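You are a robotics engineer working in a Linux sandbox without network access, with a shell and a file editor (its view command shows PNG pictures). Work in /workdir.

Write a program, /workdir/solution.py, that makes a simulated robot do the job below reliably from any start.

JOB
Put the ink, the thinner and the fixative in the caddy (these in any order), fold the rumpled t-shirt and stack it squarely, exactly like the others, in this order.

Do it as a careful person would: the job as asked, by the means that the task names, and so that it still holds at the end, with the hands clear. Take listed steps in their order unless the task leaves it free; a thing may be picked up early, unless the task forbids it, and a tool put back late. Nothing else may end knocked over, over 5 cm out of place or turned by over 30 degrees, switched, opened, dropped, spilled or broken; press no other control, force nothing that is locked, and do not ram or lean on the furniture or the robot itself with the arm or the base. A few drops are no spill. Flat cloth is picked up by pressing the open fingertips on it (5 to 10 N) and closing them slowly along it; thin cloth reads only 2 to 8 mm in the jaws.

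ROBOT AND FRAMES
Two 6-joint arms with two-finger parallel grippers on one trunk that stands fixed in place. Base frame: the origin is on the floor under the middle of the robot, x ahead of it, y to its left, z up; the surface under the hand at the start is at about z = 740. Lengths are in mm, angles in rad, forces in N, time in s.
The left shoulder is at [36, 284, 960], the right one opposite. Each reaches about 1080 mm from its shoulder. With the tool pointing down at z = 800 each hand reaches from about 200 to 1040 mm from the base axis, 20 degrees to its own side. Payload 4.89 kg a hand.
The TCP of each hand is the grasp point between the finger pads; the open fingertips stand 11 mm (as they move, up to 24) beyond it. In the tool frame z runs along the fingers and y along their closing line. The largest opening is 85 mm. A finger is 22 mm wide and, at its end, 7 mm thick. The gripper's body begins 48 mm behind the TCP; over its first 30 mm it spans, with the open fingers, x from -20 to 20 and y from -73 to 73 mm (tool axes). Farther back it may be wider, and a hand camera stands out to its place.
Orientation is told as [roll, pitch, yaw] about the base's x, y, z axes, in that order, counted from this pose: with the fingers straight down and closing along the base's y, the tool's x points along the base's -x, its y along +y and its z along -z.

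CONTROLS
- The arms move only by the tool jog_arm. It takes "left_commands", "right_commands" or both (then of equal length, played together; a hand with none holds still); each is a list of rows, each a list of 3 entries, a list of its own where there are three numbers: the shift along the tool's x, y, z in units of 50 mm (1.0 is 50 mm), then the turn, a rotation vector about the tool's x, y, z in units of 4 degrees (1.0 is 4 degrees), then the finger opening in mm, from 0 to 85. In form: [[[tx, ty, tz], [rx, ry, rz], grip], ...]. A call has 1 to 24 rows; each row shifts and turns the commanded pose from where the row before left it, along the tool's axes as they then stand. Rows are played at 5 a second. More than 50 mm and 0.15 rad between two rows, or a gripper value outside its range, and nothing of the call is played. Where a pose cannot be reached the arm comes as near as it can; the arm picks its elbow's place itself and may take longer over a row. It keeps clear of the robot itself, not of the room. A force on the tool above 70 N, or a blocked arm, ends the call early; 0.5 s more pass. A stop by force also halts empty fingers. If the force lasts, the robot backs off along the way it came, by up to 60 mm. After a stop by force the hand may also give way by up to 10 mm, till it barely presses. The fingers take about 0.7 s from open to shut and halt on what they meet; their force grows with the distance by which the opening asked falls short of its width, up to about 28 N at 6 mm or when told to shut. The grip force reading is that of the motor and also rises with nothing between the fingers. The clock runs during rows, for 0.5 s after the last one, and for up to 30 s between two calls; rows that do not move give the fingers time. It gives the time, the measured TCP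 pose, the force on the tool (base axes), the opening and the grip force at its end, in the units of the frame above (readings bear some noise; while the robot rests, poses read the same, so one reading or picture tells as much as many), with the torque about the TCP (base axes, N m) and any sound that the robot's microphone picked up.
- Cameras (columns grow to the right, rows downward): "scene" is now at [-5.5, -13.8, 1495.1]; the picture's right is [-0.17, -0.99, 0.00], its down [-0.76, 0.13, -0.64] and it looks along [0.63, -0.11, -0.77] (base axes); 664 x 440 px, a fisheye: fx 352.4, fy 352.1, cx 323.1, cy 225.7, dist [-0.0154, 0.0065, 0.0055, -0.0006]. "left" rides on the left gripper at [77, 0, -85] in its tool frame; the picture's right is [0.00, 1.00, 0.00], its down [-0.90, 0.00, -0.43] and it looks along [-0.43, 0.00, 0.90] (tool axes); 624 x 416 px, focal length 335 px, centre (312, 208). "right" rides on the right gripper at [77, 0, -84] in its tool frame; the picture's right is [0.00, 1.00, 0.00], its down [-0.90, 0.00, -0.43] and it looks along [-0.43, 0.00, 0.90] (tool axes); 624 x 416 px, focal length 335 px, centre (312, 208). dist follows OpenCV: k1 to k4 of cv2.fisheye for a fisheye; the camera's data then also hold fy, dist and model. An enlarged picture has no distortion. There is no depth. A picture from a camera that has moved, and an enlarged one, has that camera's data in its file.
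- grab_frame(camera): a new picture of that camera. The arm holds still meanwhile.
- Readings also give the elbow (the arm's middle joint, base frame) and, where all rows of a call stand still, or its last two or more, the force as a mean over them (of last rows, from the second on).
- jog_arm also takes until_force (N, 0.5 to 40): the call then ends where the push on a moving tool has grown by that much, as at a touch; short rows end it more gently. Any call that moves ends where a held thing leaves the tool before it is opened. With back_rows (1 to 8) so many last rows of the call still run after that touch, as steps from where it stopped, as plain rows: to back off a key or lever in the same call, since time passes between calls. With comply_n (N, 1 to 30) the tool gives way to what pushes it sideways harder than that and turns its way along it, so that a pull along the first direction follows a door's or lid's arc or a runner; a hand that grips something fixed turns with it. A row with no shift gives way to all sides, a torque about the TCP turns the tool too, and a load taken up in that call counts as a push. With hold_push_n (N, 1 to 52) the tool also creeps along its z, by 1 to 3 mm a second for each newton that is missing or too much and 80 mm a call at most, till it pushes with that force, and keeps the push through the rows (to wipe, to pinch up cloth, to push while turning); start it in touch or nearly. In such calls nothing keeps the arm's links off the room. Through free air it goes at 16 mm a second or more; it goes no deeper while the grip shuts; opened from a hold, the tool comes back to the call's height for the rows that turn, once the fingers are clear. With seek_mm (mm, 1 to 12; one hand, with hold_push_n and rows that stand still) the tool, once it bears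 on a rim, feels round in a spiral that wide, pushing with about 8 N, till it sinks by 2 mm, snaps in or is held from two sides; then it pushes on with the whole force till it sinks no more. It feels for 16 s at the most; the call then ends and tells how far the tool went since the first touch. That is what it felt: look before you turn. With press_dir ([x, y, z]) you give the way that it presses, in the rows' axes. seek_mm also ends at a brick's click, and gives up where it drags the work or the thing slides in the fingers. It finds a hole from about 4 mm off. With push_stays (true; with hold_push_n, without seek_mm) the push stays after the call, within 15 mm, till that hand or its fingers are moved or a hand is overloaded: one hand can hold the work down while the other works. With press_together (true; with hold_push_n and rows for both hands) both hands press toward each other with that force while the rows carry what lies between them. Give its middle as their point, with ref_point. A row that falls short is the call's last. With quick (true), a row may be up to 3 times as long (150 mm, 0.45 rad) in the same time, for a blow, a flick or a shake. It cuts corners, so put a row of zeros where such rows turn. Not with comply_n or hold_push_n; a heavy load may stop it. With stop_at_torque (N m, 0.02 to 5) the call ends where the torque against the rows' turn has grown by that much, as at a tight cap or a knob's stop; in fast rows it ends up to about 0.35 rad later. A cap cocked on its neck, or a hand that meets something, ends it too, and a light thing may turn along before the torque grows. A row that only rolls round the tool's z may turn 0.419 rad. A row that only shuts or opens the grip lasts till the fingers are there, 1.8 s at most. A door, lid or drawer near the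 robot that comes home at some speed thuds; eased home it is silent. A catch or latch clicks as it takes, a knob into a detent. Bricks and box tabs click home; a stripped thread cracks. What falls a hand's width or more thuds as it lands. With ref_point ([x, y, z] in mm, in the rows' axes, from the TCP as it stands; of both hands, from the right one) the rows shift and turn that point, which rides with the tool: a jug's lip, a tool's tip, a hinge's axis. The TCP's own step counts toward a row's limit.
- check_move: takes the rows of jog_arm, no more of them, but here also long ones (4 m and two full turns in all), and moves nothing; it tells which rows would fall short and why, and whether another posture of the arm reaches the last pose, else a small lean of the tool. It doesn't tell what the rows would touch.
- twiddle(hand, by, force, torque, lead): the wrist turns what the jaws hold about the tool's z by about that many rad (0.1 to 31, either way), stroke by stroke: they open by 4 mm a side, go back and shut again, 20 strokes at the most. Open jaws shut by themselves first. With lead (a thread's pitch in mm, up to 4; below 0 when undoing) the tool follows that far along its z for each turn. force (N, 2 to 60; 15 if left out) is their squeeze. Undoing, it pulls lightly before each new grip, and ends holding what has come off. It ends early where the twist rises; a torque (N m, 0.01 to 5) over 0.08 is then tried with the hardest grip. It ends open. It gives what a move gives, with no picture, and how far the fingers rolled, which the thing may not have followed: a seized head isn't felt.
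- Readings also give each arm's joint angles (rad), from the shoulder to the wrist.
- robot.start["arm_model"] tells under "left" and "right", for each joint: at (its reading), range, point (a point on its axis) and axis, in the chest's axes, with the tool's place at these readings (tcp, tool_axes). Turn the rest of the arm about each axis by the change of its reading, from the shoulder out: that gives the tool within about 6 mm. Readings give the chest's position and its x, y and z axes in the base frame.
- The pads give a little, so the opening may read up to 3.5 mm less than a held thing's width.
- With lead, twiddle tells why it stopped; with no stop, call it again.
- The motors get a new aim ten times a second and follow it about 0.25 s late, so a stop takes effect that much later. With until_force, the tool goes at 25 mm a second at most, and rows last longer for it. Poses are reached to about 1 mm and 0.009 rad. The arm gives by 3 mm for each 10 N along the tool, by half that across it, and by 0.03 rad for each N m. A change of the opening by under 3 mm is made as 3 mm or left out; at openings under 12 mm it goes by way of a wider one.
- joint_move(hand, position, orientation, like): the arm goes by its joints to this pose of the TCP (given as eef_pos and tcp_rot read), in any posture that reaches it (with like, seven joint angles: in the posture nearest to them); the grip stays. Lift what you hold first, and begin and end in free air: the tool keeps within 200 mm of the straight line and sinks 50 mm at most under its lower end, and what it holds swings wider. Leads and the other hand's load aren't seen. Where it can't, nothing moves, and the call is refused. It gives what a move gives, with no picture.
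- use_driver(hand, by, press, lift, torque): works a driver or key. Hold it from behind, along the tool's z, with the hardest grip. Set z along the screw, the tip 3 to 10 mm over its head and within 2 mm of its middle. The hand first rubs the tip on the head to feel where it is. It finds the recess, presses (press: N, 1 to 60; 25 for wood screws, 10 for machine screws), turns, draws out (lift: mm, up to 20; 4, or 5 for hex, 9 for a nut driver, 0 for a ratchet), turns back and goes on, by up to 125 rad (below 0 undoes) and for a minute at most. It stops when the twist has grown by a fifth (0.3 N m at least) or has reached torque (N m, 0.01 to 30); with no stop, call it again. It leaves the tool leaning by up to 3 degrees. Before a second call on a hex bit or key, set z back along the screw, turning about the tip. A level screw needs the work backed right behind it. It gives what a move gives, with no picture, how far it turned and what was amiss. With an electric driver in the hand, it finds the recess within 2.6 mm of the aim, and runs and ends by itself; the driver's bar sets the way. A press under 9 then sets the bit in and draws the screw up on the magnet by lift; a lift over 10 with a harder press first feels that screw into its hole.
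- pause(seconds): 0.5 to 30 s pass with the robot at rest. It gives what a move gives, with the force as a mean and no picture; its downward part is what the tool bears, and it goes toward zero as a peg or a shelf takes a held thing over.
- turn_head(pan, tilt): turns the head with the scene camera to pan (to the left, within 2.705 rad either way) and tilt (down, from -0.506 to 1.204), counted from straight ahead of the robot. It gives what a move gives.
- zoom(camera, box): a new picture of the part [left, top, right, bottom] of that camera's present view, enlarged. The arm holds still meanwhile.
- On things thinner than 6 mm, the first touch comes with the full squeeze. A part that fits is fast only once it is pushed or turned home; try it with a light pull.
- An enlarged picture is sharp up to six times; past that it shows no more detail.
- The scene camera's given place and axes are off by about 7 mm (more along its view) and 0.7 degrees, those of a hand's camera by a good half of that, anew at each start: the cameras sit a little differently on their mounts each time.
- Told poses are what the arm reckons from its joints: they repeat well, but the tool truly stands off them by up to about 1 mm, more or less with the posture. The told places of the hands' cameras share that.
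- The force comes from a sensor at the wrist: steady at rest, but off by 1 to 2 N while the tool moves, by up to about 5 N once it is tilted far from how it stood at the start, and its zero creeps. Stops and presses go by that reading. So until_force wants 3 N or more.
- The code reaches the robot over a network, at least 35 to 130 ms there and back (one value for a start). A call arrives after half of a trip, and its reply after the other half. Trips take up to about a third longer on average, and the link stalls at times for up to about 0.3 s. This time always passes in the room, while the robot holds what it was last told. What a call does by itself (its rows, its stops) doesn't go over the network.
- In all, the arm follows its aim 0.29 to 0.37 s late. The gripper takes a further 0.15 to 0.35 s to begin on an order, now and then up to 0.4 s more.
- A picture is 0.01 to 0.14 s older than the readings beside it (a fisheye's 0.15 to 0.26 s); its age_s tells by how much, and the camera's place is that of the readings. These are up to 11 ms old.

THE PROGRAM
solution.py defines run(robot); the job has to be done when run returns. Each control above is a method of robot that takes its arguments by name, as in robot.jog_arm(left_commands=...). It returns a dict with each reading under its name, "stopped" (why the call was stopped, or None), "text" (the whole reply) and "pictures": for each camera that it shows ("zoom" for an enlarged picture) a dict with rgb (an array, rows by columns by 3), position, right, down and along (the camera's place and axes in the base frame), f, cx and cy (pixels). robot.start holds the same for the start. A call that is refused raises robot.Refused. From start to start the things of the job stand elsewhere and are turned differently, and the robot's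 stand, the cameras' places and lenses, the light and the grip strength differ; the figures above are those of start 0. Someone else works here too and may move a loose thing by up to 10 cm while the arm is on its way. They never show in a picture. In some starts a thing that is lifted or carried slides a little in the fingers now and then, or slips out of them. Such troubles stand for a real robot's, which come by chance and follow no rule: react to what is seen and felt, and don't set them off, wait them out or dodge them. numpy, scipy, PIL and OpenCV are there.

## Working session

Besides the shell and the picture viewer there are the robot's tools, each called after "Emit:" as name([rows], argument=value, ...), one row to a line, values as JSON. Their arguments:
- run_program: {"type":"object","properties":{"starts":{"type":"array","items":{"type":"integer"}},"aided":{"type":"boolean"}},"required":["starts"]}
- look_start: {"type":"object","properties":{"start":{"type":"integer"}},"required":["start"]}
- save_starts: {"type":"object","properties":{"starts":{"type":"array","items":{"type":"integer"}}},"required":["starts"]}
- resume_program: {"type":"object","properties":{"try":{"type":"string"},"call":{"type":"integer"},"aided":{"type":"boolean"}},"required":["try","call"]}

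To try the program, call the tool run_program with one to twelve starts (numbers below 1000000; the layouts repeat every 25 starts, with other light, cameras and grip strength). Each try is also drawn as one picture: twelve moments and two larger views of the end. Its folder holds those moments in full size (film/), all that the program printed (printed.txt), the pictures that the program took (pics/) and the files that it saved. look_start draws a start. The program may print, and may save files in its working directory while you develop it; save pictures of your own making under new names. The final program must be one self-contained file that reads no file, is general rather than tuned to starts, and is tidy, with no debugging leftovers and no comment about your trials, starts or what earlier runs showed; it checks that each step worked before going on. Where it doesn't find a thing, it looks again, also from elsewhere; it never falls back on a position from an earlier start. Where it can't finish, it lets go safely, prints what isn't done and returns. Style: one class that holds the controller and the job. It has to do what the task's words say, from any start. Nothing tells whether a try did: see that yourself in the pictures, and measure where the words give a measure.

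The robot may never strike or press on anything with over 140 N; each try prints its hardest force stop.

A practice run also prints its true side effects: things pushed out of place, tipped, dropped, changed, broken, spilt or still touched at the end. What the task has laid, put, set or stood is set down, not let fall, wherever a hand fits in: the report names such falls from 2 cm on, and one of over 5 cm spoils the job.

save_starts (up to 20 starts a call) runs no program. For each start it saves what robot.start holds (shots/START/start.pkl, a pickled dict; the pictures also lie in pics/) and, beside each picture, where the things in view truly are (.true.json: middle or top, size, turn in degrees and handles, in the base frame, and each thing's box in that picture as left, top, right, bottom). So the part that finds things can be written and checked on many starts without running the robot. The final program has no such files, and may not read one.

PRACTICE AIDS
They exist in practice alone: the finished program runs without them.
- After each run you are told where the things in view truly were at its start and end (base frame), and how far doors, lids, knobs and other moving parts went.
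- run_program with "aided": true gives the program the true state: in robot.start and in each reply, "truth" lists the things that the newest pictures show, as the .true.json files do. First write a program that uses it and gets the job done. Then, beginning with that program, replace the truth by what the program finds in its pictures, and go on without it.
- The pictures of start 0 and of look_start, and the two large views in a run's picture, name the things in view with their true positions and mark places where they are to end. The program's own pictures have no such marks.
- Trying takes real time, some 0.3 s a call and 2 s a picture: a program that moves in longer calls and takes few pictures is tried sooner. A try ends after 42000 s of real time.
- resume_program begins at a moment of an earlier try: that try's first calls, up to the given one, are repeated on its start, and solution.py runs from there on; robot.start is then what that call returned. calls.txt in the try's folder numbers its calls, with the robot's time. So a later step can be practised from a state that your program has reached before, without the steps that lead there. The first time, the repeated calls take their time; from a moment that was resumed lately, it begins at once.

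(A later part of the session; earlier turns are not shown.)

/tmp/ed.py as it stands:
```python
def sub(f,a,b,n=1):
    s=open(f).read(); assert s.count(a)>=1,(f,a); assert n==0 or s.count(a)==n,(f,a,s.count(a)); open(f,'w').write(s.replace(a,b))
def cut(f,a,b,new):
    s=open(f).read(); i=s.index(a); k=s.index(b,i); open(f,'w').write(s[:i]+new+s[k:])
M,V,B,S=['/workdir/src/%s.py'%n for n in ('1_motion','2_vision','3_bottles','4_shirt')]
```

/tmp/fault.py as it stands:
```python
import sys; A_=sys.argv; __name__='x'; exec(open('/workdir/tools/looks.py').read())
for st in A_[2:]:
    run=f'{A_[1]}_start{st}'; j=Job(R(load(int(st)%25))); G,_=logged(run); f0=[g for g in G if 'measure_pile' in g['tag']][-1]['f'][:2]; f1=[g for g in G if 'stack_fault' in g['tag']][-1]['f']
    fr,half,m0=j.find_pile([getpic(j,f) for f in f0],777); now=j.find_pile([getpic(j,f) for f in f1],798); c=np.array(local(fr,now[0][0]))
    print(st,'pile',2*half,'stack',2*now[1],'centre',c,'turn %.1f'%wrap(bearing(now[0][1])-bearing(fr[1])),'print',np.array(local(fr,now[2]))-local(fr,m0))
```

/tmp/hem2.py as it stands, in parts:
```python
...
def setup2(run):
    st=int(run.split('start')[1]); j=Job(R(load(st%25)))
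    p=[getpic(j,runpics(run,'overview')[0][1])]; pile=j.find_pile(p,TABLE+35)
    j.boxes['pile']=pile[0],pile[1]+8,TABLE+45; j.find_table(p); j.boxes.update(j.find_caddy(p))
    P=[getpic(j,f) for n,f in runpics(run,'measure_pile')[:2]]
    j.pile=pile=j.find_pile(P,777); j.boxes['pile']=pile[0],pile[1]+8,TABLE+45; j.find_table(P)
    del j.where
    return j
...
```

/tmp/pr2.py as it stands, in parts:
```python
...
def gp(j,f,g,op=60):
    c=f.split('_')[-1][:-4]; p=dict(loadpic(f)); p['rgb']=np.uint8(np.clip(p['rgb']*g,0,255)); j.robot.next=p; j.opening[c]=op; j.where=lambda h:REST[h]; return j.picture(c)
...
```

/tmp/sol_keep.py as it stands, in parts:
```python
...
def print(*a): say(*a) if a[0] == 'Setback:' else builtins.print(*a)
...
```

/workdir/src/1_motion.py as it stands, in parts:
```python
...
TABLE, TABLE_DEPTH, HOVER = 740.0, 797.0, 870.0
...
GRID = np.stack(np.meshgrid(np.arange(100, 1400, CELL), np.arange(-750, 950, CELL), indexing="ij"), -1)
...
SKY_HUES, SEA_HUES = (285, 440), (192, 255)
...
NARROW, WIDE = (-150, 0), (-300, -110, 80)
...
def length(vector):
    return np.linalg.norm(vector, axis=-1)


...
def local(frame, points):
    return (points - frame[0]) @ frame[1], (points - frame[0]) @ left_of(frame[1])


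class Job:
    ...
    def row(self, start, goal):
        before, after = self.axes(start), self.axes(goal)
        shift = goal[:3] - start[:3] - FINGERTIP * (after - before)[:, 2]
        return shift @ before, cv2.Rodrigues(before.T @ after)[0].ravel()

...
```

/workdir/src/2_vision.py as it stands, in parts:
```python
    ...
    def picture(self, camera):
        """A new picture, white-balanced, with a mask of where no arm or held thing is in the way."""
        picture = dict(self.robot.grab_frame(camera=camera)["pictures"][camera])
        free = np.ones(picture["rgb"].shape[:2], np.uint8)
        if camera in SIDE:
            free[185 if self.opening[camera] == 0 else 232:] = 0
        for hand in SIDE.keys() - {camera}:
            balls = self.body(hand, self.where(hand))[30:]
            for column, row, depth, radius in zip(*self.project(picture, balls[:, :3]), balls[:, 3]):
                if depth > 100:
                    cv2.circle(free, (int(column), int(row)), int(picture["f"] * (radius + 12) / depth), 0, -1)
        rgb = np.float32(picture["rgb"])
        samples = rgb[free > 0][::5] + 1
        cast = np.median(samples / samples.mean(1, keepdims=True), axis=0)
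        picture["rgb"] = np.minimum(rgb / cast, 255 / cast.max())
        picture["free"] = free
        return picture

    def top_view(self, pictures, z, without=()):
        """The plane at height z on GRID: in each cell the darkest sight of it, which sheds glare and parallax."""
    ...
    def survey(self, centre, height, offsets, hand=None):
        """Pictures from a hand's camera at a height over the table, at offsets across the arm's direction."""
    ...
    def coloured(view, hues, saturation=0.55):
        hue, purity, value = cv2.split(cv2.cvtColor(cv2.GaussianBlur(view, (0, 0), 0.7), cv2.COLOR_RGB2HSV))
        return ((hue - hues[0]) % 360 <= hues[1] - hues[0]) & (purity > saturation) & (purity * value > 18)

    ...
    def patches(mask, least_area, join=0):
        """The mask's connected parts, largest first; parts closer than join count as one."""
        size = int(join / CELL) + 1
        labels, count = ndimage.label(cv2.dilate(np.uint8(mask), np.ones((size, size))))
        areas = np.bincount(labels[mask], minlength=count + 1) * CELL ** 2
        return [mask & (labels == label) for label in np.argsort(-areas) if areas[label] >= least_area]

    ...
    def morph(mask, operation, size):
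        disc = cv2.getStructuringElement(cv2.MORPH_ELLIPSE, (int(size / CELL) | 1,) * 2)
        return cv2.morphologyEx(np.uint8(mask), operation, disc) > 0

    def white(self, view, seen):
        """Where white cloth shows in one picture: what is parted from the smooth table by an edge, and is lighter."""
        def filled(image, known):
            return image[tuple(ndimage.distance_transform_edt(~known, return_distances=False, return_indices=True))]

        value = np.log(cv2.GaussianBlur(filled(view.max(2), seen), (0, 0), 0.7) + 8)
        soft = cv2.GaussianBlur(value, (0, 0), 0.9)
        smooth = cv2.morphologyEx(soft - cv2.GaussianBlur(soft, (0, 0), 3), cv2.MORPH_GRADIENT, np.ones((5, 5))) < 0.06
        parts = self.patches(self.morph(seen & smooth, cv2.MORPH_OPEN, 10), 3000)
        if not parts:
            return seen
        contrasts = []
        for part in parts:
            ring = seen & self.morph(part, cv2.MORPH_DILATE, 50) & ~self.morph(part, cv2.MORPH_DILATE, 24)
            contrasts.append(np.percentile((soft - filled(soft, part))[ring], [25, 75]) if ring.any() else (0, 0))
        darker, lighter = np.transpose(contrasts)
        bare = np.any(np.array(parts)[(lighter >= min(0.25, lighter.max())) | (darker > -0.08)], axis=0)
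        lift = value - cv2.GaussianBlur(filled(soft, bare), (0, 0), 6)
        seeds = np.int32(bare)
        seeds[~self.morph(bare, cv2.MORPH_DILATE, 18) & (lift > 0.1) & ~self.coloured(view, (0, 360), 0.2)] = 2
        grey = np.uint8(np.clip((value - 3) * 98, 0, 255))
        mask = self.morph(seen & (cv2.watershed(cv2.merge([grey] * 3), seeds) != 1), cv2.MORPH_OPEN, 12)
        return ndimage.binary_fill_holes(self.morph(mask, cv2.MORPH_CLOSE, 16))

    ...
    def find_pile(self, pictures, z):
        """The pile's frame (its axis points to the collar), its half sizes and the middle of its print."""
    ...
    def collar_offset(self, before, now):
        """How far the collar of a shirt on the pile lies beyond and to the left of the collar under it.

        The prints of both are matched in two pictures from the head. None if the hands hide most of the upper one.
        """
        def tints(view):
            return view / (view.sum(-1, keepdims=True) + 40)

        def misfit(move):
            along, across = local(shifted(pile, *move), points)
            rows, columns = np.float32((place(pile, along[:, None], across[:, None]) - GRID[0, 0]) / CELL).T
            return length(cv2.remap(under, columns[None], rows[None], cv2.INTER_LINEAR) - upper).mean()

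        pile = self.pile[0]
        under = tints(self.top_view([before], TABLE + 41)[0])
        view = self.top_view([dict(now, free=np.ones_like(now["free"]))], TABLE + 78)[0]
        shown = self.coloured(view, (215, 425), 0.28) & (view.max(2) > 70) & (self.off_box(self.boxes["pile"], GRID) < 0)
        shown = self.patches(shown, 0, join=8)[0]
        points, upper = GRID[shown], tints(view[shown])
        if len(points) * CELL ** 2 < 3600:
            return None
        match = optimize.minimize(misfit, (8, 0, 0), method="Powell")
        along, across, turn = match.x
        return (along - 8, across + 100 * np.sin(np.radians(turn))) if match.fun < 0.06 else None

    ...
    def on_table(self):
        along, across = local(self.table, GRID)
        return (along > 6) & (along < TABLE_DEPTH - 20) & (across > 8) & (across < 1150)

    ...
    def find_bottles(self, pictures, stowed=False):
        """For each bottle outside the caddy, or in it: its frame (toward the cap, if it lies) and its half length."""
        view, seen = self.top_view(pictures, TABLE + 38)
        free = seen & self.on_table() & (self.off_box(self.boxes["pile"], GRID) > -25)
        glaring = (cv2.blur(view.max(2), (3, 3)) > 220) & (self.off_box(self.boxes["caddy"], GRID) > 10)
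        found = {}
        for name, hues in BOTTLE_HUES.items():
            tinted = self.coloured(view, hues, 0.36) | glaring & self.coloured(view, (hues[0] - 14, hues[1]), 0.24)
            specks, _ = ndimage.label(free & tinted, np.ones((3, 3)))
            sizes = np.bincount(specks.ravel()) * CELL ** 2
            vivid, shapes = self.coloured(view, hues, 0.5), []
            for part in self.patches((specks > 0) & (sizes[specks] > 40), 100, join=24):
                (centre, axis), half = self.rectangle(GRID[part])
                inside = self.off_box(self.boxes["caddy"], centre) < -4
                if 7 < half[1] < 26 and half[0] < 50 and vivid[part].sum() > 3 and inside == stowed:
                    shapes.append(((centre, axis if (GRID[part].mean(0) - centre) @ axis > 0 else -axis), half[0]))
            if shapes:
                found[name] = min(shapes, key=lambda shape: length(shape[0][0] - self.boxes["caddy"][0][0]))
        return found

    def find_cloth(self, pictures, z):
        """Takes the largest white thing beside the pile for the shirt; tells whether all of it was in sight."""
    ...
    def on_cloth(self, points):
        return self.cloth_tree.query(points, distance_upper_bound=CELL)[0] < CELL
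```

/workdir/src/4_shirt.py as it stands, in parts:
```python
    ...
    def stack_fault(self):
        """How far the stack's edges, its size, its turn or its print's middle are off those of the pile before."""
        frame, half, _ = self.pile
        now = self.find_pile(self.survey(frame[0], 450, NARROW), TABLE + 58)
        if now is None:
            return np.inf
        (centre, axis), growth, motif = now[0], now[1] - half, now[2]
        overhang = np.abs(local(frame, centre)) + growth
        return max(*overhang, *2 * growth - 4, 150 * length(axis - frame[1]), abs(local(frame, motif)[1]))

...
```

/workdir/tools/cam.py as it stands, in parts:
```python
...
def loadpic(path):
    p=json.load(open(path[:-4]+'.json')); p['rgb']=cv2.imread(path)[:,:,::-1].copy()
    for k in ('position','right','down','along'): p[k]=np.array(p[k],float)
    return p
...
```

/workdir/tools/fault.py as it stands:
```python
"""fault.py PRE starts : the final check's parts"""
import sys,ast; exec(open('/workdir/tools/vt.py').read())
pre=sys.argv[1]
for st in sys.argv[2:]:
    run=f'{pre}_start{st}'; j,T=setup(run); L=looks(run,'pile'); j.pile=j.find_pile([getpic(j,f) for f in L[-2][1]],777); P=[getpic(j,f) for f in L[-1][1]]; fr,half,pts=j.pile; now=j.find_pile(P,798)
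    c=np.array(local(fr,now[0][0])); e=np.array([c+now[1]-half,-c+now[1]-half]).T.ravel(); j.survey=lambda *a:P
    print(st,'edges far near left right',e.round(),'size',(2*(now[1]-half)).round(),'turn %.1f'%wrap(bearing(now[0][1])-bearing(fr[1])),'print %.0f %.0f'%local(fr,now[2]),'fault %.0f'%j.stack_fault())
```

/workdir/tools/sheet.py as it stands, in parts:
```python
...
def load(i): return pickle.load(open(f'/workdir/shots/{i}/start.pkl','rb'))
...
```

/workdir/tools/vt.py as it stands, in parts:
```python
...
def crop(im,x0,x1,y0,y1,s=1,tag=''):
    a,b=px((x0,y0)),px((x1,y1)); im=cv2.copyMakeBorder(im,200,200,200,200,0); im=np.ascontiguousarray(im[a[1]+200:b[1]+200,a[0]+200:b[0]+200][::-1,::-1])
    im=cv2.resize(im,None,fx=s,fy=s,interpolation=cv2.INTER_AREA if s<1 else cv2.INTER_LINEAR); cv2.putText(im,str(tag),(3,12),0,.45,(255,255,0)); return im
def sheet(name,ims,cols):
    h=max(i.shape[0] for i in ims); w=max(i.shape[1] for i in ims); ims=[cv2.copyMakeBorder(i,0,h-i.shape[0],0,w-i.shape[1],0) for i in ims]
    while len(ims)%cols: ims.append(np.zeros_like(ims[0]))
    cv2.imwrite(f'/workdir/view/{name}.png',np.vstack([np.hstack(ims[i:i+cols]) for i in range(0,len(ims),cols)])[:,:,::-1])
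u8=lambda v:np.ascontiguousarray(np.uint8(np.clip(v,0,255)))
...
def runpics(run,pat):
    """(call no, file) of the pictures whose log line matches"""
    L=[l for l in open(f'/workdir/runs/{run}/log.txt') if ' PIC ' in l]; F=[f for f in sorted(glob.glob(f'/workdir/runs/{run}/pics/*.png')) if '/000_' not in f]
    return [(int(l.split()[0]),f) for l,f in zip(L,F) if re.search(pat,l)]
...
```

```bash
cd /workdir && python3 - <<'E'
exec(open('/tmp/ed.py').read())
sub(V,"match.fun < 0.06","match.fun < 0.08")
sub(V,"CELL ** 2 < 3600","CELL ** 2 < 3300")
sub(S,'''        """How far the stack's edges, its size, its turn or its print's middle are off those of the pile before."""
        frame, half, _ = self.pile
        now = self.find_pile(self.survey(frame[0], 450, NARROW), TABLE + 58)''','''        """How far the stack's edges, its size, its turn or its print's middle are off those of the pile before."""
        frame, half, motif = self.pile
        now = self.find_pile(self.survey(frame[0], 450, NARROW), TABLE + 58)''')
sub(S,'''        (centre, axis), growth, motif = now[0], now[1] - half, now[2]
        overhang = np.abs(local(frame, centre)) + growth
        return max(*overhang, *2 * growth - 4, 150 * length(axis - frame[1]), abs(local(frame, motif)[1]))''','''        (centre, axis), growth = now[0], now[1] - half
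        overhang = np.abs(local(frame, centre)) + growth
        print_offset = np.abs(local((motif + 4 * frame[1], frame[1]), now[2]))
        return max(*overhang, *2 * growth - 4, 150 * length(axis - frame[1]), *print_offset)''')
E
python3 /tmp/fault.py 024 377 380 386 390 396 398 405 421 446 452 2>&1 | tail -12;  python3 /tmp/fault.py 022 302 305 313 314 315 316 317 318 319 320 321 323 2>&1 | tail -12
cat > /tmp/fu.py <<'E'
exec(open('/tmp/pr2.py').read().split("if __name__")[0])
exec(open('/tmp/hem2.py').read().split("if __name__")[0].split('\n',1)[1])
import itertools
for run in sorted(glob.glob('/workdir/runs/02[34]_start*'))[int(sys.argv[1])::2]:
    run=run.split('/')[-1]
    if run[-3:] in ('402','427'): continue
    j=setup2(run); L=runpics(run,r' flatten\S*look_at_shirt/survey'); G=[]
    for n,f in L:
        if G and n-G[-1][-1][0]<=2: G[-1].append((n,f))
        else: G.append([(n,f)])
    for g in G[:5]:
        out=f'{run[-3:]} {g[0][0]:3d}'; ref=None
        med=np.median(loadpic(g[0][1])['rgb'][:230].max(2))
        for k in (1,max(1,185/med),max(1,210/med)):
            P=[gp(j,f,k) for n,f in g]; whole=j.find_cloth(P,746)
            if j.cloth_centre is None: out+=' | none'; continue
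            m=j.on_cloth(GRID); ref=m if ref is None else ref; view,_=j.top_view(P,746); ins=j.morph(m,cv2.MORPH_ERODE,10)
            dist=max(ndimage.distance_transform_edt(~ref)[m].max(),ndimage.distance_transform_edt(~m)[ref].max())*2
            out+=' | x%.2f %d err %3.0f sea %4d %4d'%(k,whole,dist,(ins&j.coloured(view,(208,250),.35)).sum()*4,(ins&j.coloured(view,SEA_HUES,.27)).sum()*4)
        print(out,flush=True)
E
(timeout 400 python3 /tmp/fu.py 0 > /tmp/o0.txt 2>&1 & timeout 400 python3 /tmp/fu.py 1 > /tmp/o1.txt 2>&1; wait); cat /tmp/o0.txt /tmp/o1.txt
```

```text
377 pile [211.8 181. ] stack [215.6 211.5] centre [2.6 3. ] turn 2.2 print [12.8  0.1]
380 pile [212.8 175. ] stack [235.8 171.7] centre [-9.7  3.8] turn 0.2 print [7.  8.6]
386 pile [204. 172.] stack [218. 174.] centre [-7.  5.] turn -0.0 print [ 6.6 11.5]
390 pile [204.8 173.6] stack [214.6 176.8] centre [-0.2  1.6] turn -4.6 print [ 9.9 19.1]
396 pile [215.  173.9] stack [219.9 189.3] centre [ 5.5 -5.6] turn -2.3 print [ 9.4 -1.5]
398 pile [212.1 173.9] stack [225.2 178.2] centre [-3.  -7.3] turn -1.5 print [11.8 -0.8]
405 pile [210.9 174.5] stack [236. 182.] centre [-11.5  -4.7] turn 1.8 print [  4.4 -18.1]
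421 pile [214.9 172.9] stack [210.7 178.2] centre [15.2 -7.2] turn -1.3 print [12.5  9.3]
446 pile [215.  173.9] stack [219.1 186. ] centre [1.4 3.9] turn 1.1 print [2.5 1.8]
452 pile [211.1 181.2] stack [225.2 193.2] centre [-14.9  -1. ] turn -1.8 print [-36.8  -9.1]
302 pile [208.2 181.7] stack [213.1 189.2] centre [6.9 1.1] turn -4.4 print [10.9  4.7]
305 pile [208.3 174.1] stack [232.5 186.3] centre [-7.4  0.7] turn -1.2 print [  3.6 -23.7]
313 pile [212.2 179.3] stack [208.6 174.1] centre [ 7.1 11. ] turn 3.0 print [11.3  7.4]
314 pile [205.4 173.6] stack [216.  174.7] centre [1.2 4.6] turn 2.8 print [10.7  3.6]
315 pile [208.2 174.1] stack [226.8 192.1] centre [7.5 9.6] turn -3.4 print [16.7 20.9]
316 pile [208.6 176.1] stack [214.  183.9] centre [-0.5 -5.6] turn -0.3 print [ 8.1 -3.1]
317 pile [210.7 176.8] stack [219.6 170.8] centre [-7.5 13.8] turn 3.4 print [ 5.7 -3. ]
318 pile [214. 180.] stack [208. 192.] centre [ 5. -2.] turn 0.0 print [11.4 -0.9]
319 pile [208. 174.] stack [201.2 176.8] centre [3.5 2. ] turn 5.5 print [11.2 -4.6]
320 pile [207.8 174.7] stack [220. 188.] centre [-7.3  3.9] turn 1.1 print [ 6.4 10.6]
321 pile [214.9 171.3] stack [206.6 188.5] centre [ 8.5 -7.3] turn -6.3 print [ 8.8 -8. ]
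323 pile [212.1 171.1] stack [222.3 181. ] centre [11.  -9.1] turn -1.1 print [16.5 11.4]
307  62 | x1.00 1 err   0 sea   56  124 | x1.35 1 err   2 sea   56  124 | x1.53 1 err 173 sea    0    0
307  81 | x1.00 1 err   0 sea    0    0 | x1.35 1 err   2 sea    0    0 | x1.53 1 err 133 sea    0    0
307  99 | x1.00 1 err   0 sea 3184 3444 | x1.23 1 err   2 sea 1896 2996 | x1.39 1 err   2 sea  720 1864
307 116 | x1.00 1 err   0 sea    0    0 | x1.30 1 err   2 sea    0    0 | x1.48 1 err   2 sea    0    0
311  62 | x1.00 1 err   0 sea    0    0 | x1.46 1 err   2 sea    0    0 | x1.65 1 err 178 sea    0    0
311  78 | x1.00 1 err   0 sea 2680 3192 | x1.23 1 err   2 sea  584 1660 | x1.40 1 err   2 sea   16  696
311  95 | x1.00 1 err   0 sea    0    0 | x1.27 1 err   2 sea    0    0 | x1.44 0 err 201 sea    0    0
327  62 | x1.00 1 err   0 sea    0    0 | x1.93 1 err   3 sea    0    0 | x2.19 1 err   4 sea    0    0
327  73 | x1.00 1 err   0 sea    0    0 | x1.85 1 err   8 sea    0    0 | x2.10 1 err   8 sea    0    0
327  91 | x1.00 1 err   0 sea 3048 3320 | x1.24 1 err   2 sea 2288 2992 | x1.41 1 err   2 sea 1292 2232
327 109 | x1.00 1 err   0 sea    0    0 | x1.16 1 err   2 sea    0    0 | x1.31 1 err   3 sea    0    0
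327 181 | x1.00 1 err   0 sea    0    0 | x1.32 1 err   3 sea    0    0 | x1.50 1 err   3 sea    0    0
336  62 | x1.00 1 err   0 sea    0    0 | x1.47 1 err   2 sea    0    0 | x1.67 1 err 147 sea    0    0
336  78 | x1.00 1 err   0 sea 2832 3320 | x1.17 1 err   2 sea 1076 2092 | x1.33 1 err   2 sea   80 1228
336  95 | x1.00 1 err   0 sea    0    0 | x1.28 1 err   2 sea    0    0 | x1.46 0 err 246 sea    0    0
348  62 | x1.00 1 err   0 sea    0    0 | x1.38 1 err 170 sea    0    0 | x1.57 1 err 171 sea    0    0
348  73 | x1.00 1 err   0 sea    0    0 | x1.25 0 err 412 sea    0    0 | x1.42 0 err 412 sea    0    0
348  91 | x1.00 1 err   0 sea 2824 3112 | x1.26 1 err   2 sea 1996 2792 | x1.43 1 err   3 sea  932 1920
348 108 | x1.00 1 err   0 sea    0    0 | x1.26 1 err   3 sea    0    0 | x1.43 0 err 324 sea    0    0
355  62 | x1.00 1 err   0 sea    0    0 | x1.65 1 err 121 sea    0    0 | none
355  78 | x1.00 1 err   0 sea 3196 3416 | x1.58 1 err   2 sea 1200 2236 | x1.79 1 err   3 sea  132 1388
355  95 | x1.00 1 err   0 sea    0    0 | x1.58 1 err   2 sea    0    0 | x1.79 0 err 209 sea    0    0
355 194 | x1.00 1 err   0 sea 1320 1528 | x1.65 1 err   2 sea  484 1304 | x1.88 1 err   3 sea   72  640
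355 215 | x1.00 1 err   0 sea 2784 3048 | x1.62 1 err   2 sea 1420 2288 | x1.84 1 err   3 sea  372 1520
377  62 | x1.00 1 err   0 sea    0    0 | x1.58 1 err 103 sea    0    0 | x1.79 1 err 166 sea    0    0
377  73 | x1.00 1 err   0 sea    0    0 | x1.54 1 err 216 sea    0    0 | none
377  91 | x1.00 1 err   0 sea 3144 3504 | x1.13 1 err   4 sea 2176 2864 | x1.28 1 err   4 sea 1240 2120
377 109 | x1.00 1 err   0 sea    0    0 | x1.15 1 err   2 sea    0    0 | x1.30 1 err   2 sea    0    0
377 243 | x1.00 1 err   0 sea 1068 1200 | x1.23 1 err   2 sea  764 1008 | x1.40 1 err   4 sea  388  784
386  62 | x1.00 1 err   0 sea    0    0 | x1.34 1 err   2 sea    0    0 | x1.52 1 err 149 sea    0    0
386  78 | x1.00 1 err   0 sea 2856 3264 | x1.32 1 err   2 sea  944 1812 | x1.50 1 err   2 sea    0 1028
386  95 | x1.00 1 err   0 sea    0    0 | x1.23 1 err   2 sea    0    0 | x1.39 1 err 212 sea    0    0
396  62 | x1.00 1 err   0 sea    0    0 | x1.31 1 err 183 sea    0    0 | x1.49 1 err 183 sea    0    0
396  73 | x1.00 1 err   0 sea    0    0 | x1.52 0 err 398 sea    0    0 | x1.72 0 err 398 sea    0    0
396  90 | x1.00 1 err   0 sea 2300 2764 | x1.02 1 err   2 sea 2224 2740 | x1.16 1 err   2 sea 1396 2216
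396 108 | x1.00 1 err   0 sea    0    0 | x1.13 1 err   2 sea    0    0 | x1.29 0 err 200 sea    0    0
421  62 | x1.00 1 err   0 sea    0    0 | x1.65 1 err   4 sea    0    0 | x1.88 1 err 163 sea    0    0
421  73 | x1.00 1 err   0 sea    0    0 | x1.81 0 err 402 sea    0    0 | x2.06 0 err 402 sea    0    0
421  91 | x1.00 1 err   0 sea 2656 2948 | x1.48 1 err   3 sea  288 1112 | x1.68 1 err 405 sea    0    0
421 109 | x1.00 1 err   0 sea    0    0 | x1.34 1 err   3 sea    0    0 | x1.52 1 err   3 sea    0    0
446  62 | x1.00 1 err   0 sea    0    0 | x1.81 1 err   2 sea    0    0 | x2.06 1 err   3 sea    0    0
446  73 | x1.00 1 err   0 sea    0    0 | x2.08 1 err   3 sea    0    0 | x2.36 0 err 397 sea    0    0
446  90 | x1.00 1 err   0 sea 2992 3256 | x1.53 1 err   2 sea 1848 2708 | x1.74 1 err   2 sea  856 1844
446 107 | x1.00 1 err   0 sea    0    0 | x1.50 1 err   3 sea    0    0 | x1.71 1 err   3 sea    0    0
310  62 | x1.00 1 err   0 sea    0    0 | x1.39 1 err   2 sea    0    0 | x1.58 1 err   2 sea    0    0
310  78 | x1.00 1 err   0 sea 2440 2664 | x1.59 1 err 156 sea 1188 1940 | x1.81 1 err 156 sea  476 1256
310  95 | x1.00 1 err   0 sea    0    0 | x1.53 1 err   2 sea    0    0 | x1.74 0 err 234 sea    0    0
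322  62 | x1.00 1 err   0 sea    0    0 | x1.61 1 err   2 sea    0    0 | x1.83 1 err   2 sea    0    0
322  78 | x1.00 1 err   0 sea 2580 2708 | x1.37 1 err   2 sea 2308 2580 | x1.56 1 err   2 sea 1648 2324
322  95 | x1.00 1 err   0 sea    0    0 | x1.48 1 err   2 sea    0    0 | x1.68 1 err   4 sea    0    0
330  62 | x1.00 1 err   0 sea    0    0 | x1.28 1 err   3 sea    0    0 | x1.46 1 err   3 sea    0    0
330  78 | x1.00 1 err   0 sea 1340 1940 | x1.16 1 err   2 sea  496 1252 | x1.32 1 err   4 sea    0  672
330  96 | x1.00 1 err   0 sea    0    0 | x1.18 1 err   2 sea    0    0 | x1.34 0 err 209 sea    0    0
346  62 | x1.00 1 err   0 sea    0    0 | x1.76 1 err   2 sea    0    0 | x2.00 1 err 180 sea    0    0
346  73 | x1.00 1 err   0 sea    0    0 | x1.76 0 err 393 sea    0    0 | x2.00 0 err 393 sea    0    0
346  91 | x1.00 1 err   0 sea 2944 3216 | x1.73 1 err   2 sea 1508 2544 | x1.96 1 err   3 sea  584 1524
346 108 | x1.00 1 err   0 sea    0    0 | x1.78 1 err   4 sea    0    0 | x2.02 1 err 157 sea    0    0
346 193 | x1.00 1 err   0 sea    0    0 | x1.89 1 err   2 sea    0    0 | x2.14 1 err   3 sea    0    0
352  62 | x1.00 1 err   0 sea    0    0 | x1.50 1 err   3 sea    0    0 | x1.71 1 err 156 sea    0    0
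352  73 | x1.00 1 err   0 sea    0   12 | x1.53 1 err   2 sea    0   12 | x1.74 1 err 209 sea    0   12
352  91 | x1.00 1 err   0 sea 3092 3372 | x1.25 1 err   2 sea 1672 2728 | x1.42 1 err   3 sea  472 1800
352 109 | x1.00 1 err   0 sea    0    0 | x1.19 1 err   2 sea    0    0 | x1.35 1 err   2 sea    0    0
352 181 | x1.00 1 err   0 sea    0    0 | x1.30 1 err   2 sea    0    0 | x1.48 1 err   2 sea    0    0
371  62 | x1.00 1 err   0 sea    0    0 | none | none
371  73 | x1.00 1 err   0 sea    0    0 | x1.23 0 err 399 sea    0    0 | x1.39 0 err 399 sea    0    0
371  91 | x1.00 1 err   0 sea 2036 2888 | x1.13 1 err   3 sea 1144 2000 | x1.29 1 err   3 sea  100 1080
371 108 | x1.00 1 err   0 sea    0    0 | x1.28 1 err   4 sea    0    0 | x1.46 1 err   4 sea    0    0
380  62 | x1.00 1 err   0 sea    0    0 | x1.45 1 err   2 sea    0    0 | x1.64 1 err   3 sea    0    0
380  78 | x1.00 1 err   0 sea 2420 2976 | x1.18 1 err   2 sea 1432 2224 | x1.34 1 err   4 sea  288 1476
380  95 | x1.00 1 err   0 sea    0    0 | x1.47 0 err 265 sea    0    0 | x1.67 0 err 265 sea    0    0
390  62 | x1.00 1 err   0 sea    0    0 | x1.46 1 err   2 sea    0    0 | none
390  78 | x1.00 1 err   0 sea 2492 2760 | x1.43 1 err   3 sea  784 1760 | x1.63 1 err   2 sea   12  928
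390  95 | x1.00 1 err   0 sea    0    0 | x1.48 1 err   2 sea    0    0 | x1.68 0 err 227 sea    0    0
398  62 | x1.00 1 err   0 sea    0    0 | x1.62 1 err   2 sea    0    0 | none
398  73 | x1.00 1 err   0 sea    0    0 | x1.68 1 err   2 sea    0    0 | x1.91 0 err 406 sea    0    0
398  91 | x1.00 1 err   0 sea 2096 2232 | x1.64 1 err   2 sea 1116 1784 | x1.86 1 err   2 sea  436 1212
398 108 | x1.00 1 err   0 sea    0    0 | x1.62 1 err   2 sea    0    0 | x1.84 1 err   4 sea    0    0
405  62 | x1.00 1 err   0 sea    0    0 | x1.58 1 err  79 sea    0    0 | none
405  78 | x1.00 1 err   0 sea 2660 2900 | x1.32 1 err   2 sea 1292 2208 | x1.50 1 err   3 sea  268 1372
405  95 | x1.00 1 err   0 sea    0    0 | x1.29 1 err   2 sea    0    0 | x1.47 1 err 186 sea    0    0
452  62 | x1.00 1 err   0 sea    0    0 | x1.76 1 err 184 sea    0    0 | x2.00 1 err 184 sea    0    0
452  73 | x1.00 1 err   0 sea    0    0 | x1.64 1 err 223 sea    0    0 | none
452  91 | x1.00 1 err   0 sea 2944 3236 | x1.20 1 err   2 sea 1936 2660 | x1.36 1 err   2 sea  956 1860
452 109 | x1.00 1 err   0 sea    0    0 | x1.23 1 err   2 sea    0    0 | x1.40 1 err   2 sea    0    0
452 198 | x1.00 1 err   0 sea    0    0 | x1.21 1 err   2 sea    0    0 | x1.37 1 err   2 sea    0    0
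```

```bash
cd /workdir && cat > /tmp/fv.py <<'E'
exec(open('/tmp/pr2.py').read().split("if __name__")[0])
exec(open('/tmp/hem2.py').read().split("if __name__")[0].split('\n',1)[1])
ims=[]
for run,n0,k in (('023_start348',73,1.25),('023_start371',62,1.25),('023_start371',73,1.23),('024_start396',62,1.31),('024_start380',95,1.47),('023_start310',78,1.59)):
    j=setup2(run); g=[f for n,f in runpics(run,r' flatten\S*look_at_shirt/survey') if n0<=n<=n0+4]
    j.find_cloth([gp(j,f,1) for f in g],746); c=j.cloth_centre; ol=j.outline; P=[gp(j,f,k) for f in g]; row=[]
    for p in P:
        view,seen=j.top_view([p],746,without=j.boxes); seen&=j.on_table(); w=ndimage.find_objects(np.uint8(seen))[0]; m=np.zeros_like(seen); m[w]=seen[w]&j.white(view[w],seen[w])
        im=u8(view); cv2.drawContours(im,cv2.findContours(np.uint8(m),cv2.RETR_LIST,1)[0],-1,(255,0,0),1); row.append(crop(im,c[0]-300,c[0]+300,c[1]-300,c[1]+300,1,run[-3:]))
    ims+=(row+[row[0]*0]*3)[:3]
sheet('a',ims,6)
E
python3 /tmp/fv.py
```

```text
(no output)
```

View /workdir/view/a.png

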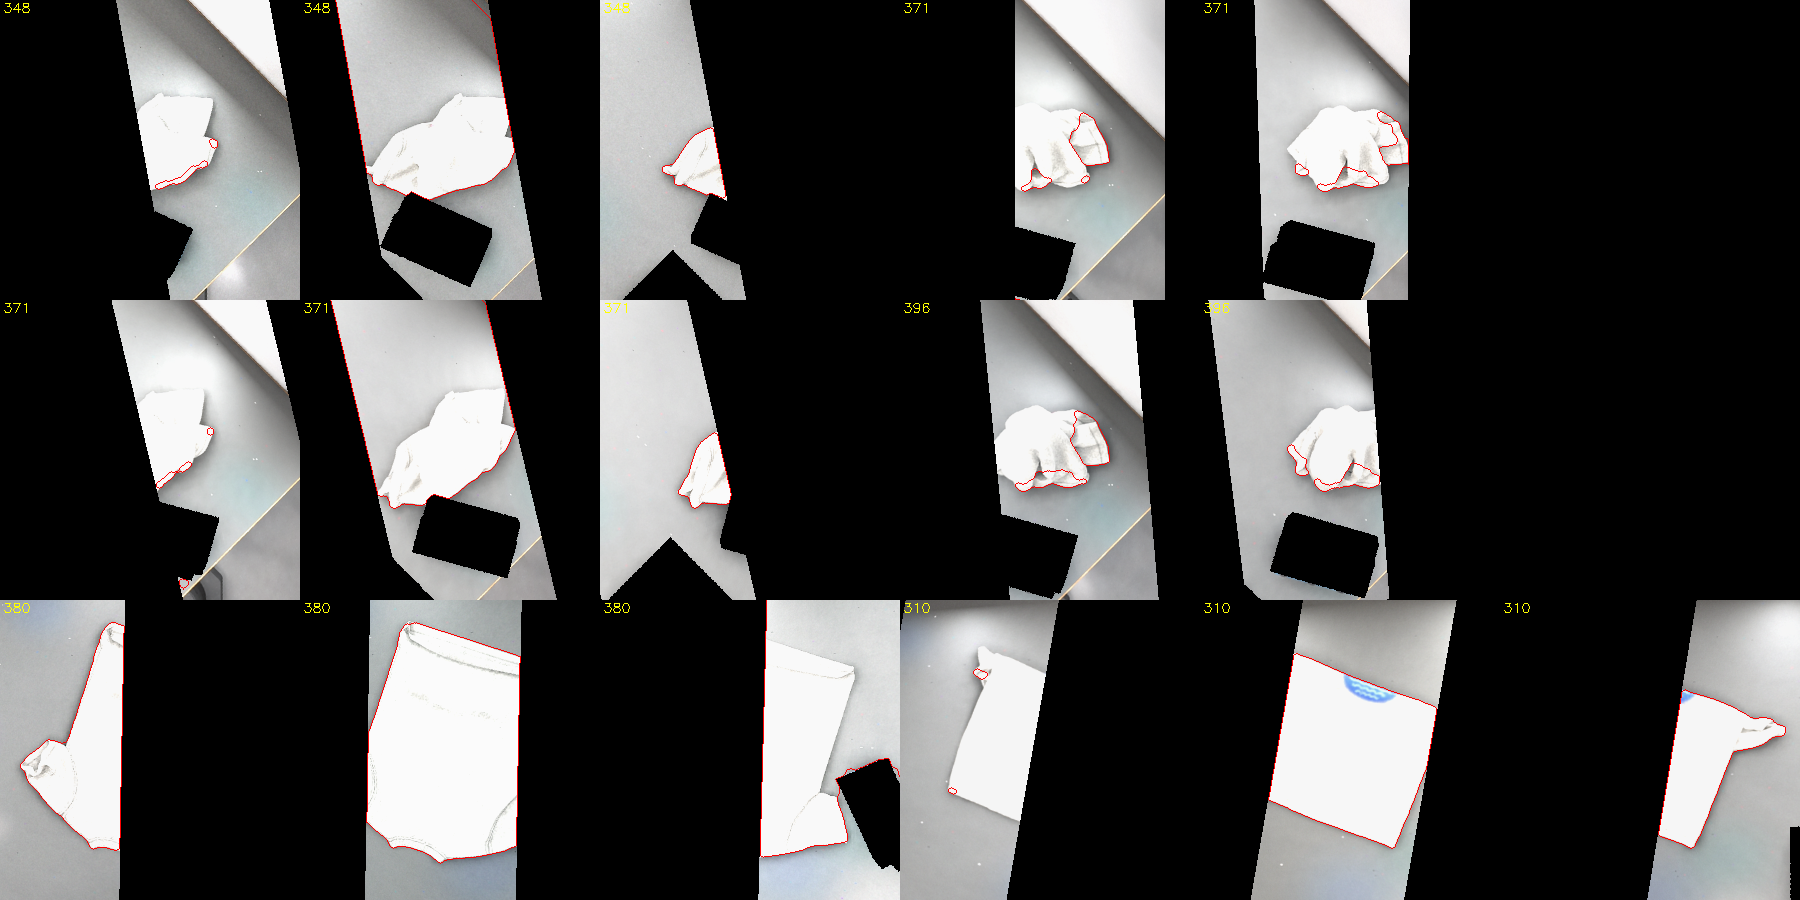

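```bash
cd /workdir && python3 - <<'E'
exec(open('/tmp/ed.py').read())
sub(V,'''        parts = self.patches(self.morph(seen & smooth, cv2.MORPH_OPEN, 10), 3000)
''','''        blown_out = soft > soft.max() - 0.025
        parts = self.patches(self.morph(seen & smooth & ~blown_out, cv2.MORPH_OPEN, 10), 3000)
''')
s=open('/tmp/fu.py').read()
s=s.replace("for g in G[:5]:","o=old['Job'](R(load(0))); o.boxes,o.table=j.boxes,j.table\n    for g in G[:4]:").replace("ref=None\n","o.find_cloth([gp(o,f,1) for n,f in g],746); ref=o.on_cloth(GRID)\n")
s=s.replace("out+=' | x%.2f %d err %3.0f sea %4d %4d'%(k,whole,dist,(ins&j.coloured(view,(208,250),.35)).sum()*4,(ins&j.coloured(view,SEA_HUES,.27)).sum()*4)","out+='|x%.2f %d %3.0f'%(k,whole,dist)")
open('/tmp/fu2.py','w').write(s)
E
(timeout 500 python3 /tmp/fu2.py 0 > /tmp/o0.txt 2>&1 & timeout 500 python3 /tmp/fu2.py 1 > /tmp/o1.txt 2>&1; wait); cat /tmp/o0.txt /tmp/o1.txt | paste - -
```

```text
307  62|x1.00 1   0|x1.35 1   2|x1.53 1   3	307  81|x1.00 1   2|x1.35 1   2|x1.53 1   4
307  99|x1.00 1   0|x1.23 1   2|x1.39 1   2	307 116|x1.00 1 109|x1.30 1   2|x1.48 1   2
311  62|x1.00 1   2|x1.46 1   2|x1.65 1   3	311  78|x1.00 1   2|x1.23 1   2|x1.40 1   2
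311  95|x1.00 1 136|x1.27 1   2|x1.44 1   6	327  62|x1.00 1   0|x1.93 1   3|x2.19 1   4
327  73|x1.00 1   0|x1.85 1   8|x2.10 0 643	327  91|x1.00 1   2|x1.24 1   2|x1.41 1   2
327 109|x1.00 1   2|x1.16 1   2|x1.31 1   3	336  62|x1.00 1   0|x1.47 1   2|x1.67 1   3
336  78|x1.00 1   2|x1.17 1   2|x1.33 1   2	336  95|x1.00 1   4|x1.28 1   2|x1.46 1   6
348  62|x1.00 1   2|x1.38 1   3|x1.57 0 309	348  73|x1.00 1   2|x1.25 1   4|x1.42 1  38
348  91|x1.00 1   2|x1.26 1   2|x1.43 1   3	348 108|x1.00 1   2|x1.26 1   3|x1.43 1   3
355  62|x1.00 1   0|x1.65 1   3|x1.88 1  13	355  78|x1.00 1   0|x1.58 1   2|x1.79 1   3
355  95|x1.00 1   0|x1.58 1   2|x1.79 1   4	355 194|x1.00 1   0|x1.65 1   2|x1.88 1   3
377  62|x1.00 1   0|x1.58 1   4|x1.79 1   6	377  73|x1.00 1   2|x1.54 1  10|x1.75 0 627
377  91|x1.00 1  26|x1.13 1   4|x1.28 1   4	377 109|x1.00 1   0|x1.15 1   2|x1.30 1   2
386  62|x1.00 1   0|x1.34 1   2|x1.52 1   2	386  78|x1.00 1   0|x1.32 1   2|x1.50 1   2
386  95|x1.00 1   2|x1.23 1   3|x1.39 1   4	396  62|x1.00 1   2|x1.31 1   2|x1.49 1  52
396  73|x1.00 1   2|x1.52 1  58|x1.72 0 497	396  90|x1.00 1  76|x1.02 1  56|x1.16 1   2
396 108|x1.00 1 222|x1.13 1   3|x1.29 1   4	421  62|x1.00 1   0|x1.65 1   4|x1.88 1   4
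421  73|x1.00 1   0|x1.81 1  44|x2.06 0 494	421  91|x1.00 1 173|x1.48 1   3|x1.68 0 342
421 109|x1.00 1   2|x1.34 1   3|x1.52 1   3	446  62|x1.00 1   0|x1.81 1   2|x2.06 1   3
446  73|x1.00 1   0|x2.08 1   3|x2.36 0 501	446  90|x1.00 1   0|x1.53 1   2|x1.74 1   2
446 107|x1.00 1   2|x1.50 1   3|x1.71 1   3	310  62|x1.00 1   2|x1.39 1   2|x1.58 1   2
310  78|x1.00 1   0|x1.59 1   4|x1.81 1  61	310  95|x1.00 1   0|x1.53 1   2|x1.74 1   4
322  62|x1.00 1   0|x1.61 1   2|x1.83 1   2	322  78|x1.00 1   0|x1.37 1   2|x1.56 1   2
322  95|x1.00 1   0|x1.48 1   2|x1.68 1   4	330  62|x1.00 1   2|x1.28 1   3|x1.46 1   3
330  78|x1.00 1   2|x1.16 1   2|x1.32 1   4	330  96|x1.00 1   2|x1.18 1   2|x1.34 1   7
346  62|x1.00 1   0|x1.76 1   2|x2.00 0 187	346  73|x1.00 1   0|x1.76 1  79|x2.00 1 163
346  91|x1.00 1   0|x1.73 1   2|x1.96 1   3	346 108|x1.00 1   0|x1.78 1   4|x2.02 1   4
352  62|x1.00 1   0|x1.50 1   3|x1.71 1   3	352  73|x1.00 1   0|x1.53 1   2|x1.74 1   3
352  91|x1.00 1  52|x1.25 1   2|x1.42 1   3	352 109|x1.00 1   3|x1.19 1   2|x1.35 1   2
371  62|x1.00 1   2|x1.22 1   2|x1.38 1  63	371  73|x1.00 1   2|x1.23 1   4|x1.39 1  85
371  91|x1.00 1   2|x1.13 1   3|x1.29 1   3	371 108|x1.00 1   2|x1.28 1   4|x1.46 1   4
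380  62|x1.00 1   0|x1.45 1   2|x1.64 1   3	380  78|x1.00 1  41|x1.18 1   2|x1.34 1   4
380  95|x1.00 1   2|x1.47 1   4|x1.67 0 249	390  62|x1.00 1   0|x1.46 1   2|x1.65 1   2
390  78|x1.00 1   0|x1.43 1   3|x1.63 1   2	390  95|x1.00 1   0|x1.48 1   2|x1.68 1   6
398  62|x1.00 1   0|x1.62 1   2|x1.84 1   2	398  73|x1.00 1   0|x1.68 1   2|x1.91 1   4
398  91|x1.00 1   0|x1.64 1   2|x1.86 1   2	398 108|x1.00 1   0|x1.62 1   2|x1.84 1   4
405  62|x1.00 1   0|x1.58 1   2|x1.79 1  13	405  78|x1.00 1   2|x1.32 1   2|x1.50 1   3
405  95|x1.00 1   0|x1.29 1   2|x1.47 1   3	452  62|x1.00 1   0|x1.76 1   4|x2.00 0 419
452  73|x1.00 1   0|x1.64 1   4|x1.86 1  89	452  91|x1.00 1   3|x1.20 1   2|x1.36 1   2
452 109|x1.00 1   2|x1.23 1   2|x1.40 1   2	
```

```bash
cd /workdir && python3 - <<'E'
exec(open('/tmp/ed.py').read())
sub(V,'''        blown_out = soft > soft.max() - 0.025
        parts = self.patches(self.morph(seen & smooth & ~blown_out, cv2.MORPH_OPEN, 10), 3000)
''','''        parts = self.patches(self.morph(seen & smooth, cv2.MORPH_OPEN, 10), 3000)
        blown_out = soft > np.log(BLOWN_OUT + 8)
        parts = [part & ~blown_out if np.ptp(soft[part]) > 0.2 else part for part in parts]
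''')
sub(V,"np.minimum(rgb / cast, 255 / cast.max())","np.minimum(rgb * cast.max() / cast, 255)")
sub(M,"PANS = ","BLOWN_OUT = 248\nPANS = ")
sub(V,"(3, 3)) > 220)","(3, 3)) > 225)")
E
(timeout 500 python3 /tmp/fu2.py 0 > /tmp/o0.txt 2>&1 & timeout 500 python3 /tmp/fu2.py 1 > /tmp/o1.txt 2>&1; wait); cat /tmp/o0.txt /tmp/o1.txt | awk -F'|' '{split($2,a," ");split($3,b," ");split($4,c," "); if(a[3]>6||b[3]>8||c[3]>10||NF<4) print}'; cat /tmp/o0.txt /tmp/o1.txt | wc -l
```

```text
311  95|x1.00 1   2|x1.27 1   2|x1.44 1  18
336  62|x1.00 1   0|x1.47 1   2|x1.67 1  11
336  95|x1.00 1 353|x1.28 1   2|x1.46 1   6
348  62|x1.00 1   2|x1.38 1   4|x1.57 0 313
348  73|x1.00 1   2|x1.25 1   4|x1.42 1  34
377  62|x1.00 1   6|x1.58 1  32|x1.79 1  25
377  73|x1.00 1   2|x1.54 1  13|x1.75 0 627
396  62|x1.00 1   2|x1.31 1   3|x1.49 1  46
396  73|x1.00 1   2|x1.52 1  56|x1.72 0 497
421  73|x1.00 1   0|x1.81 1  34|x2.06 1 140
421  91|x1.00 1   2|x1.48 1   3|x1.68 1  14
446  73|x1.00 1   0|x2.08 1   3|x2.36 0 501
310  78|x1.00 1   2|x1.59 1   4|x1.81 1  64
330  96|x1.00 1   2|x1.18 1   2|x1.34 1  12
346  62|x1.00 1   2|x1.76 1   2|x2.00 0 190
346  73|x1.00 1   2|x1.76 1  78|x2.00 1 163
371  62|x1.00 1   2|x1.22 1   4|x1.38 1  63
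371  73|x1.00 1   2|x1.23 1   8|x1.39 1  88
380  78|x1.00 1  49|x1.18 1   2|x1.34 1   4
380  95|x1.00 1   2|x1.47 1   4|x1.67 0 167
405  62|x1.00 1   2|x1.58 1   4|x1.79 1  12
452  62|x1.00 1   0|x1.76 1 103|x2.00 0 419
452  73|x1.00 1   0|x1.64 1   4|x1.86 1  87
79
```

```bash
cd /workdir && sed -i "s/^for run,n0,k in .*/for run,n0,k in (('023_start336',95,1),('024_start380',78,1),('024_start452',62,1.76),('023_start346',73,1.76)):/" /tmp/fv.py && sed -i "s/im=u8(view); /im=u8(view); im[view.max(2)>248]=(255,255,120); /" /tmp/fv.py && python3 /tmp/fv.py
```

```text
(no output)
```

View /workdir/view/a.png

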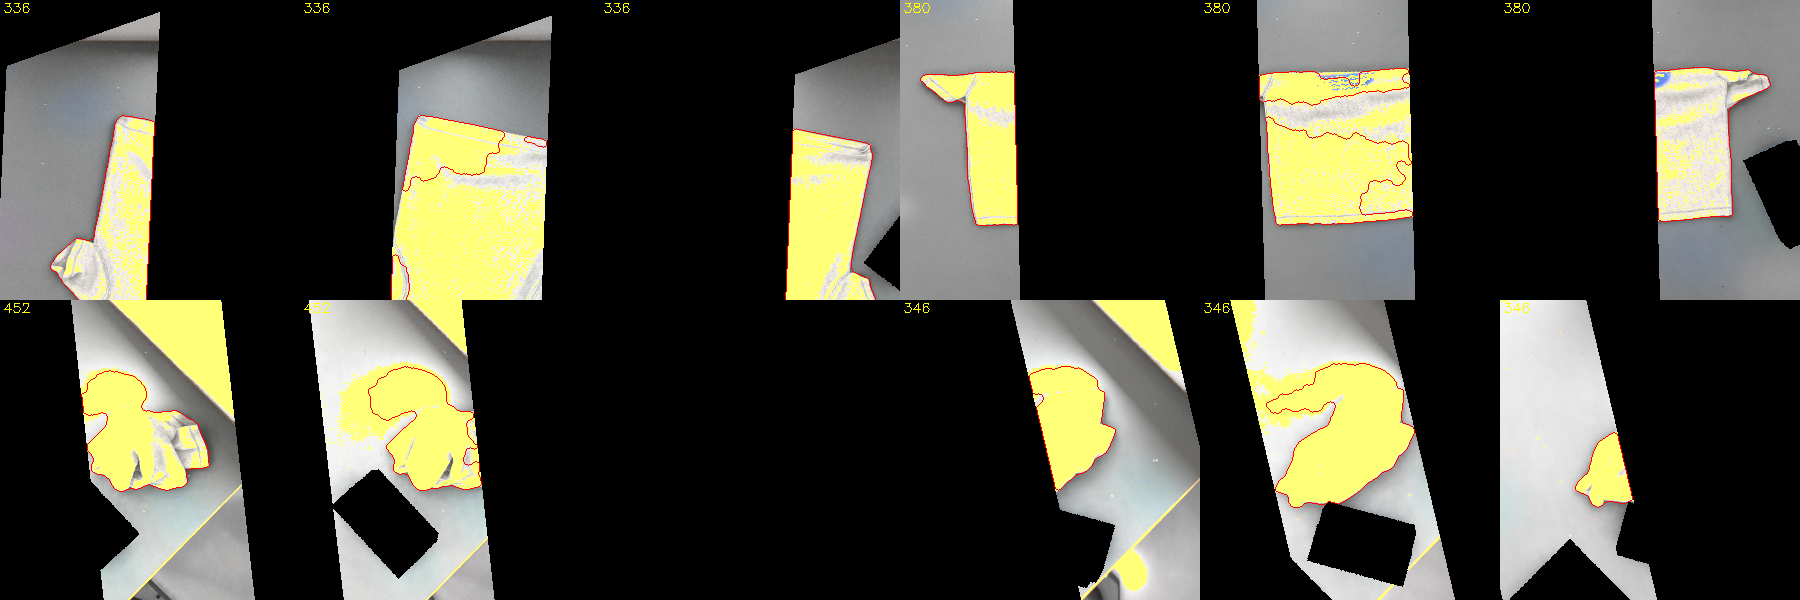

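```bash
cd /workdir && python3 - <<'E'
exec(open('/tmp/ed.py').read())
sub(V,'''        blown_out = soft > np.log(BLOWN_OUT + 8)
        parts = [part & ~blown_out if np.ptp(soft[part]) > 0.2 else part for part in parts]
        if not parts:
            return seen
''','''        if not parts:
            return seen
        dim = min(np.percentile(soft[seen & smooth], 15) + 0.15, np.log(BLOWN_OUT) - 0.05)
        parts = [part & (soft < np.log(BLOWN_OUT)) if np.percentile(soft[part], 10) < dim else part for part in parts]
''')
sub(M,"BLOWN_OUT = 248","BLOWN_OUT = 256")
E
(timeout 500 python3 /tmp/fu2.py 0 > /tmp/o0.txt 2>&1 & timeout 500 python3 /tmp/fu2.py 1 > /tmp/o1.txt 2>&1; wait); cat /tmp/o0.txt /tmp/o1.txt | awk -F'|' '{split($2,a," ");split($3,b," ");split($4,c," "); if(a[3]>6||b[3]>8||c[3]>20||NF<4) print}'; cat /tmp/o0.txt /tmp/o1.txt | wc -l
```

```text
348  62|x1.00 1   2|x1.38 1   4|x1.57 0 313
348  73|x1.00 1   2|x1.25 1   4|x1.42 1  34
377  62|x1.00 1   6|x1.58 1  32|x1.79 1  25
377  73|x1.00 1   2|x1.54 1  13|x1.75 1 108
396  62|x1.00 1   2|x1.31 1   3|x1.49 1  46
396  73|x1.00 1   2|x1.52 1  56|x1.72 0 398
421  73|x1.00 1   0|x1.81 1  34|x2.06 1 140
421  91|x1.00 1   2|x1.48 1   3|x1.68 1 405
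310  78|x1.00 1   2|x1.59 1   4|x1.81 1  64
346  62|x1.00 1   2|x1.76 1   2|x2.00 0 190
346  73|x1.00 1   2|x1.76 1  78|x2.00 1 163
371  62|x1.00 1   2|x1.22 1   4|x1.38 1  63
371  73|x1.00 1   2|x1.23 1   8|x1.39 1  88
380  95|x1.00 1   2|x1.47 1   4|x1.67 0 265
452  62|x1.00 1   0|x1.76 1 103|x2.00 0 419
452  73|x1.00 1   0|x1.64 1   4|x1.86 1  87
79
```

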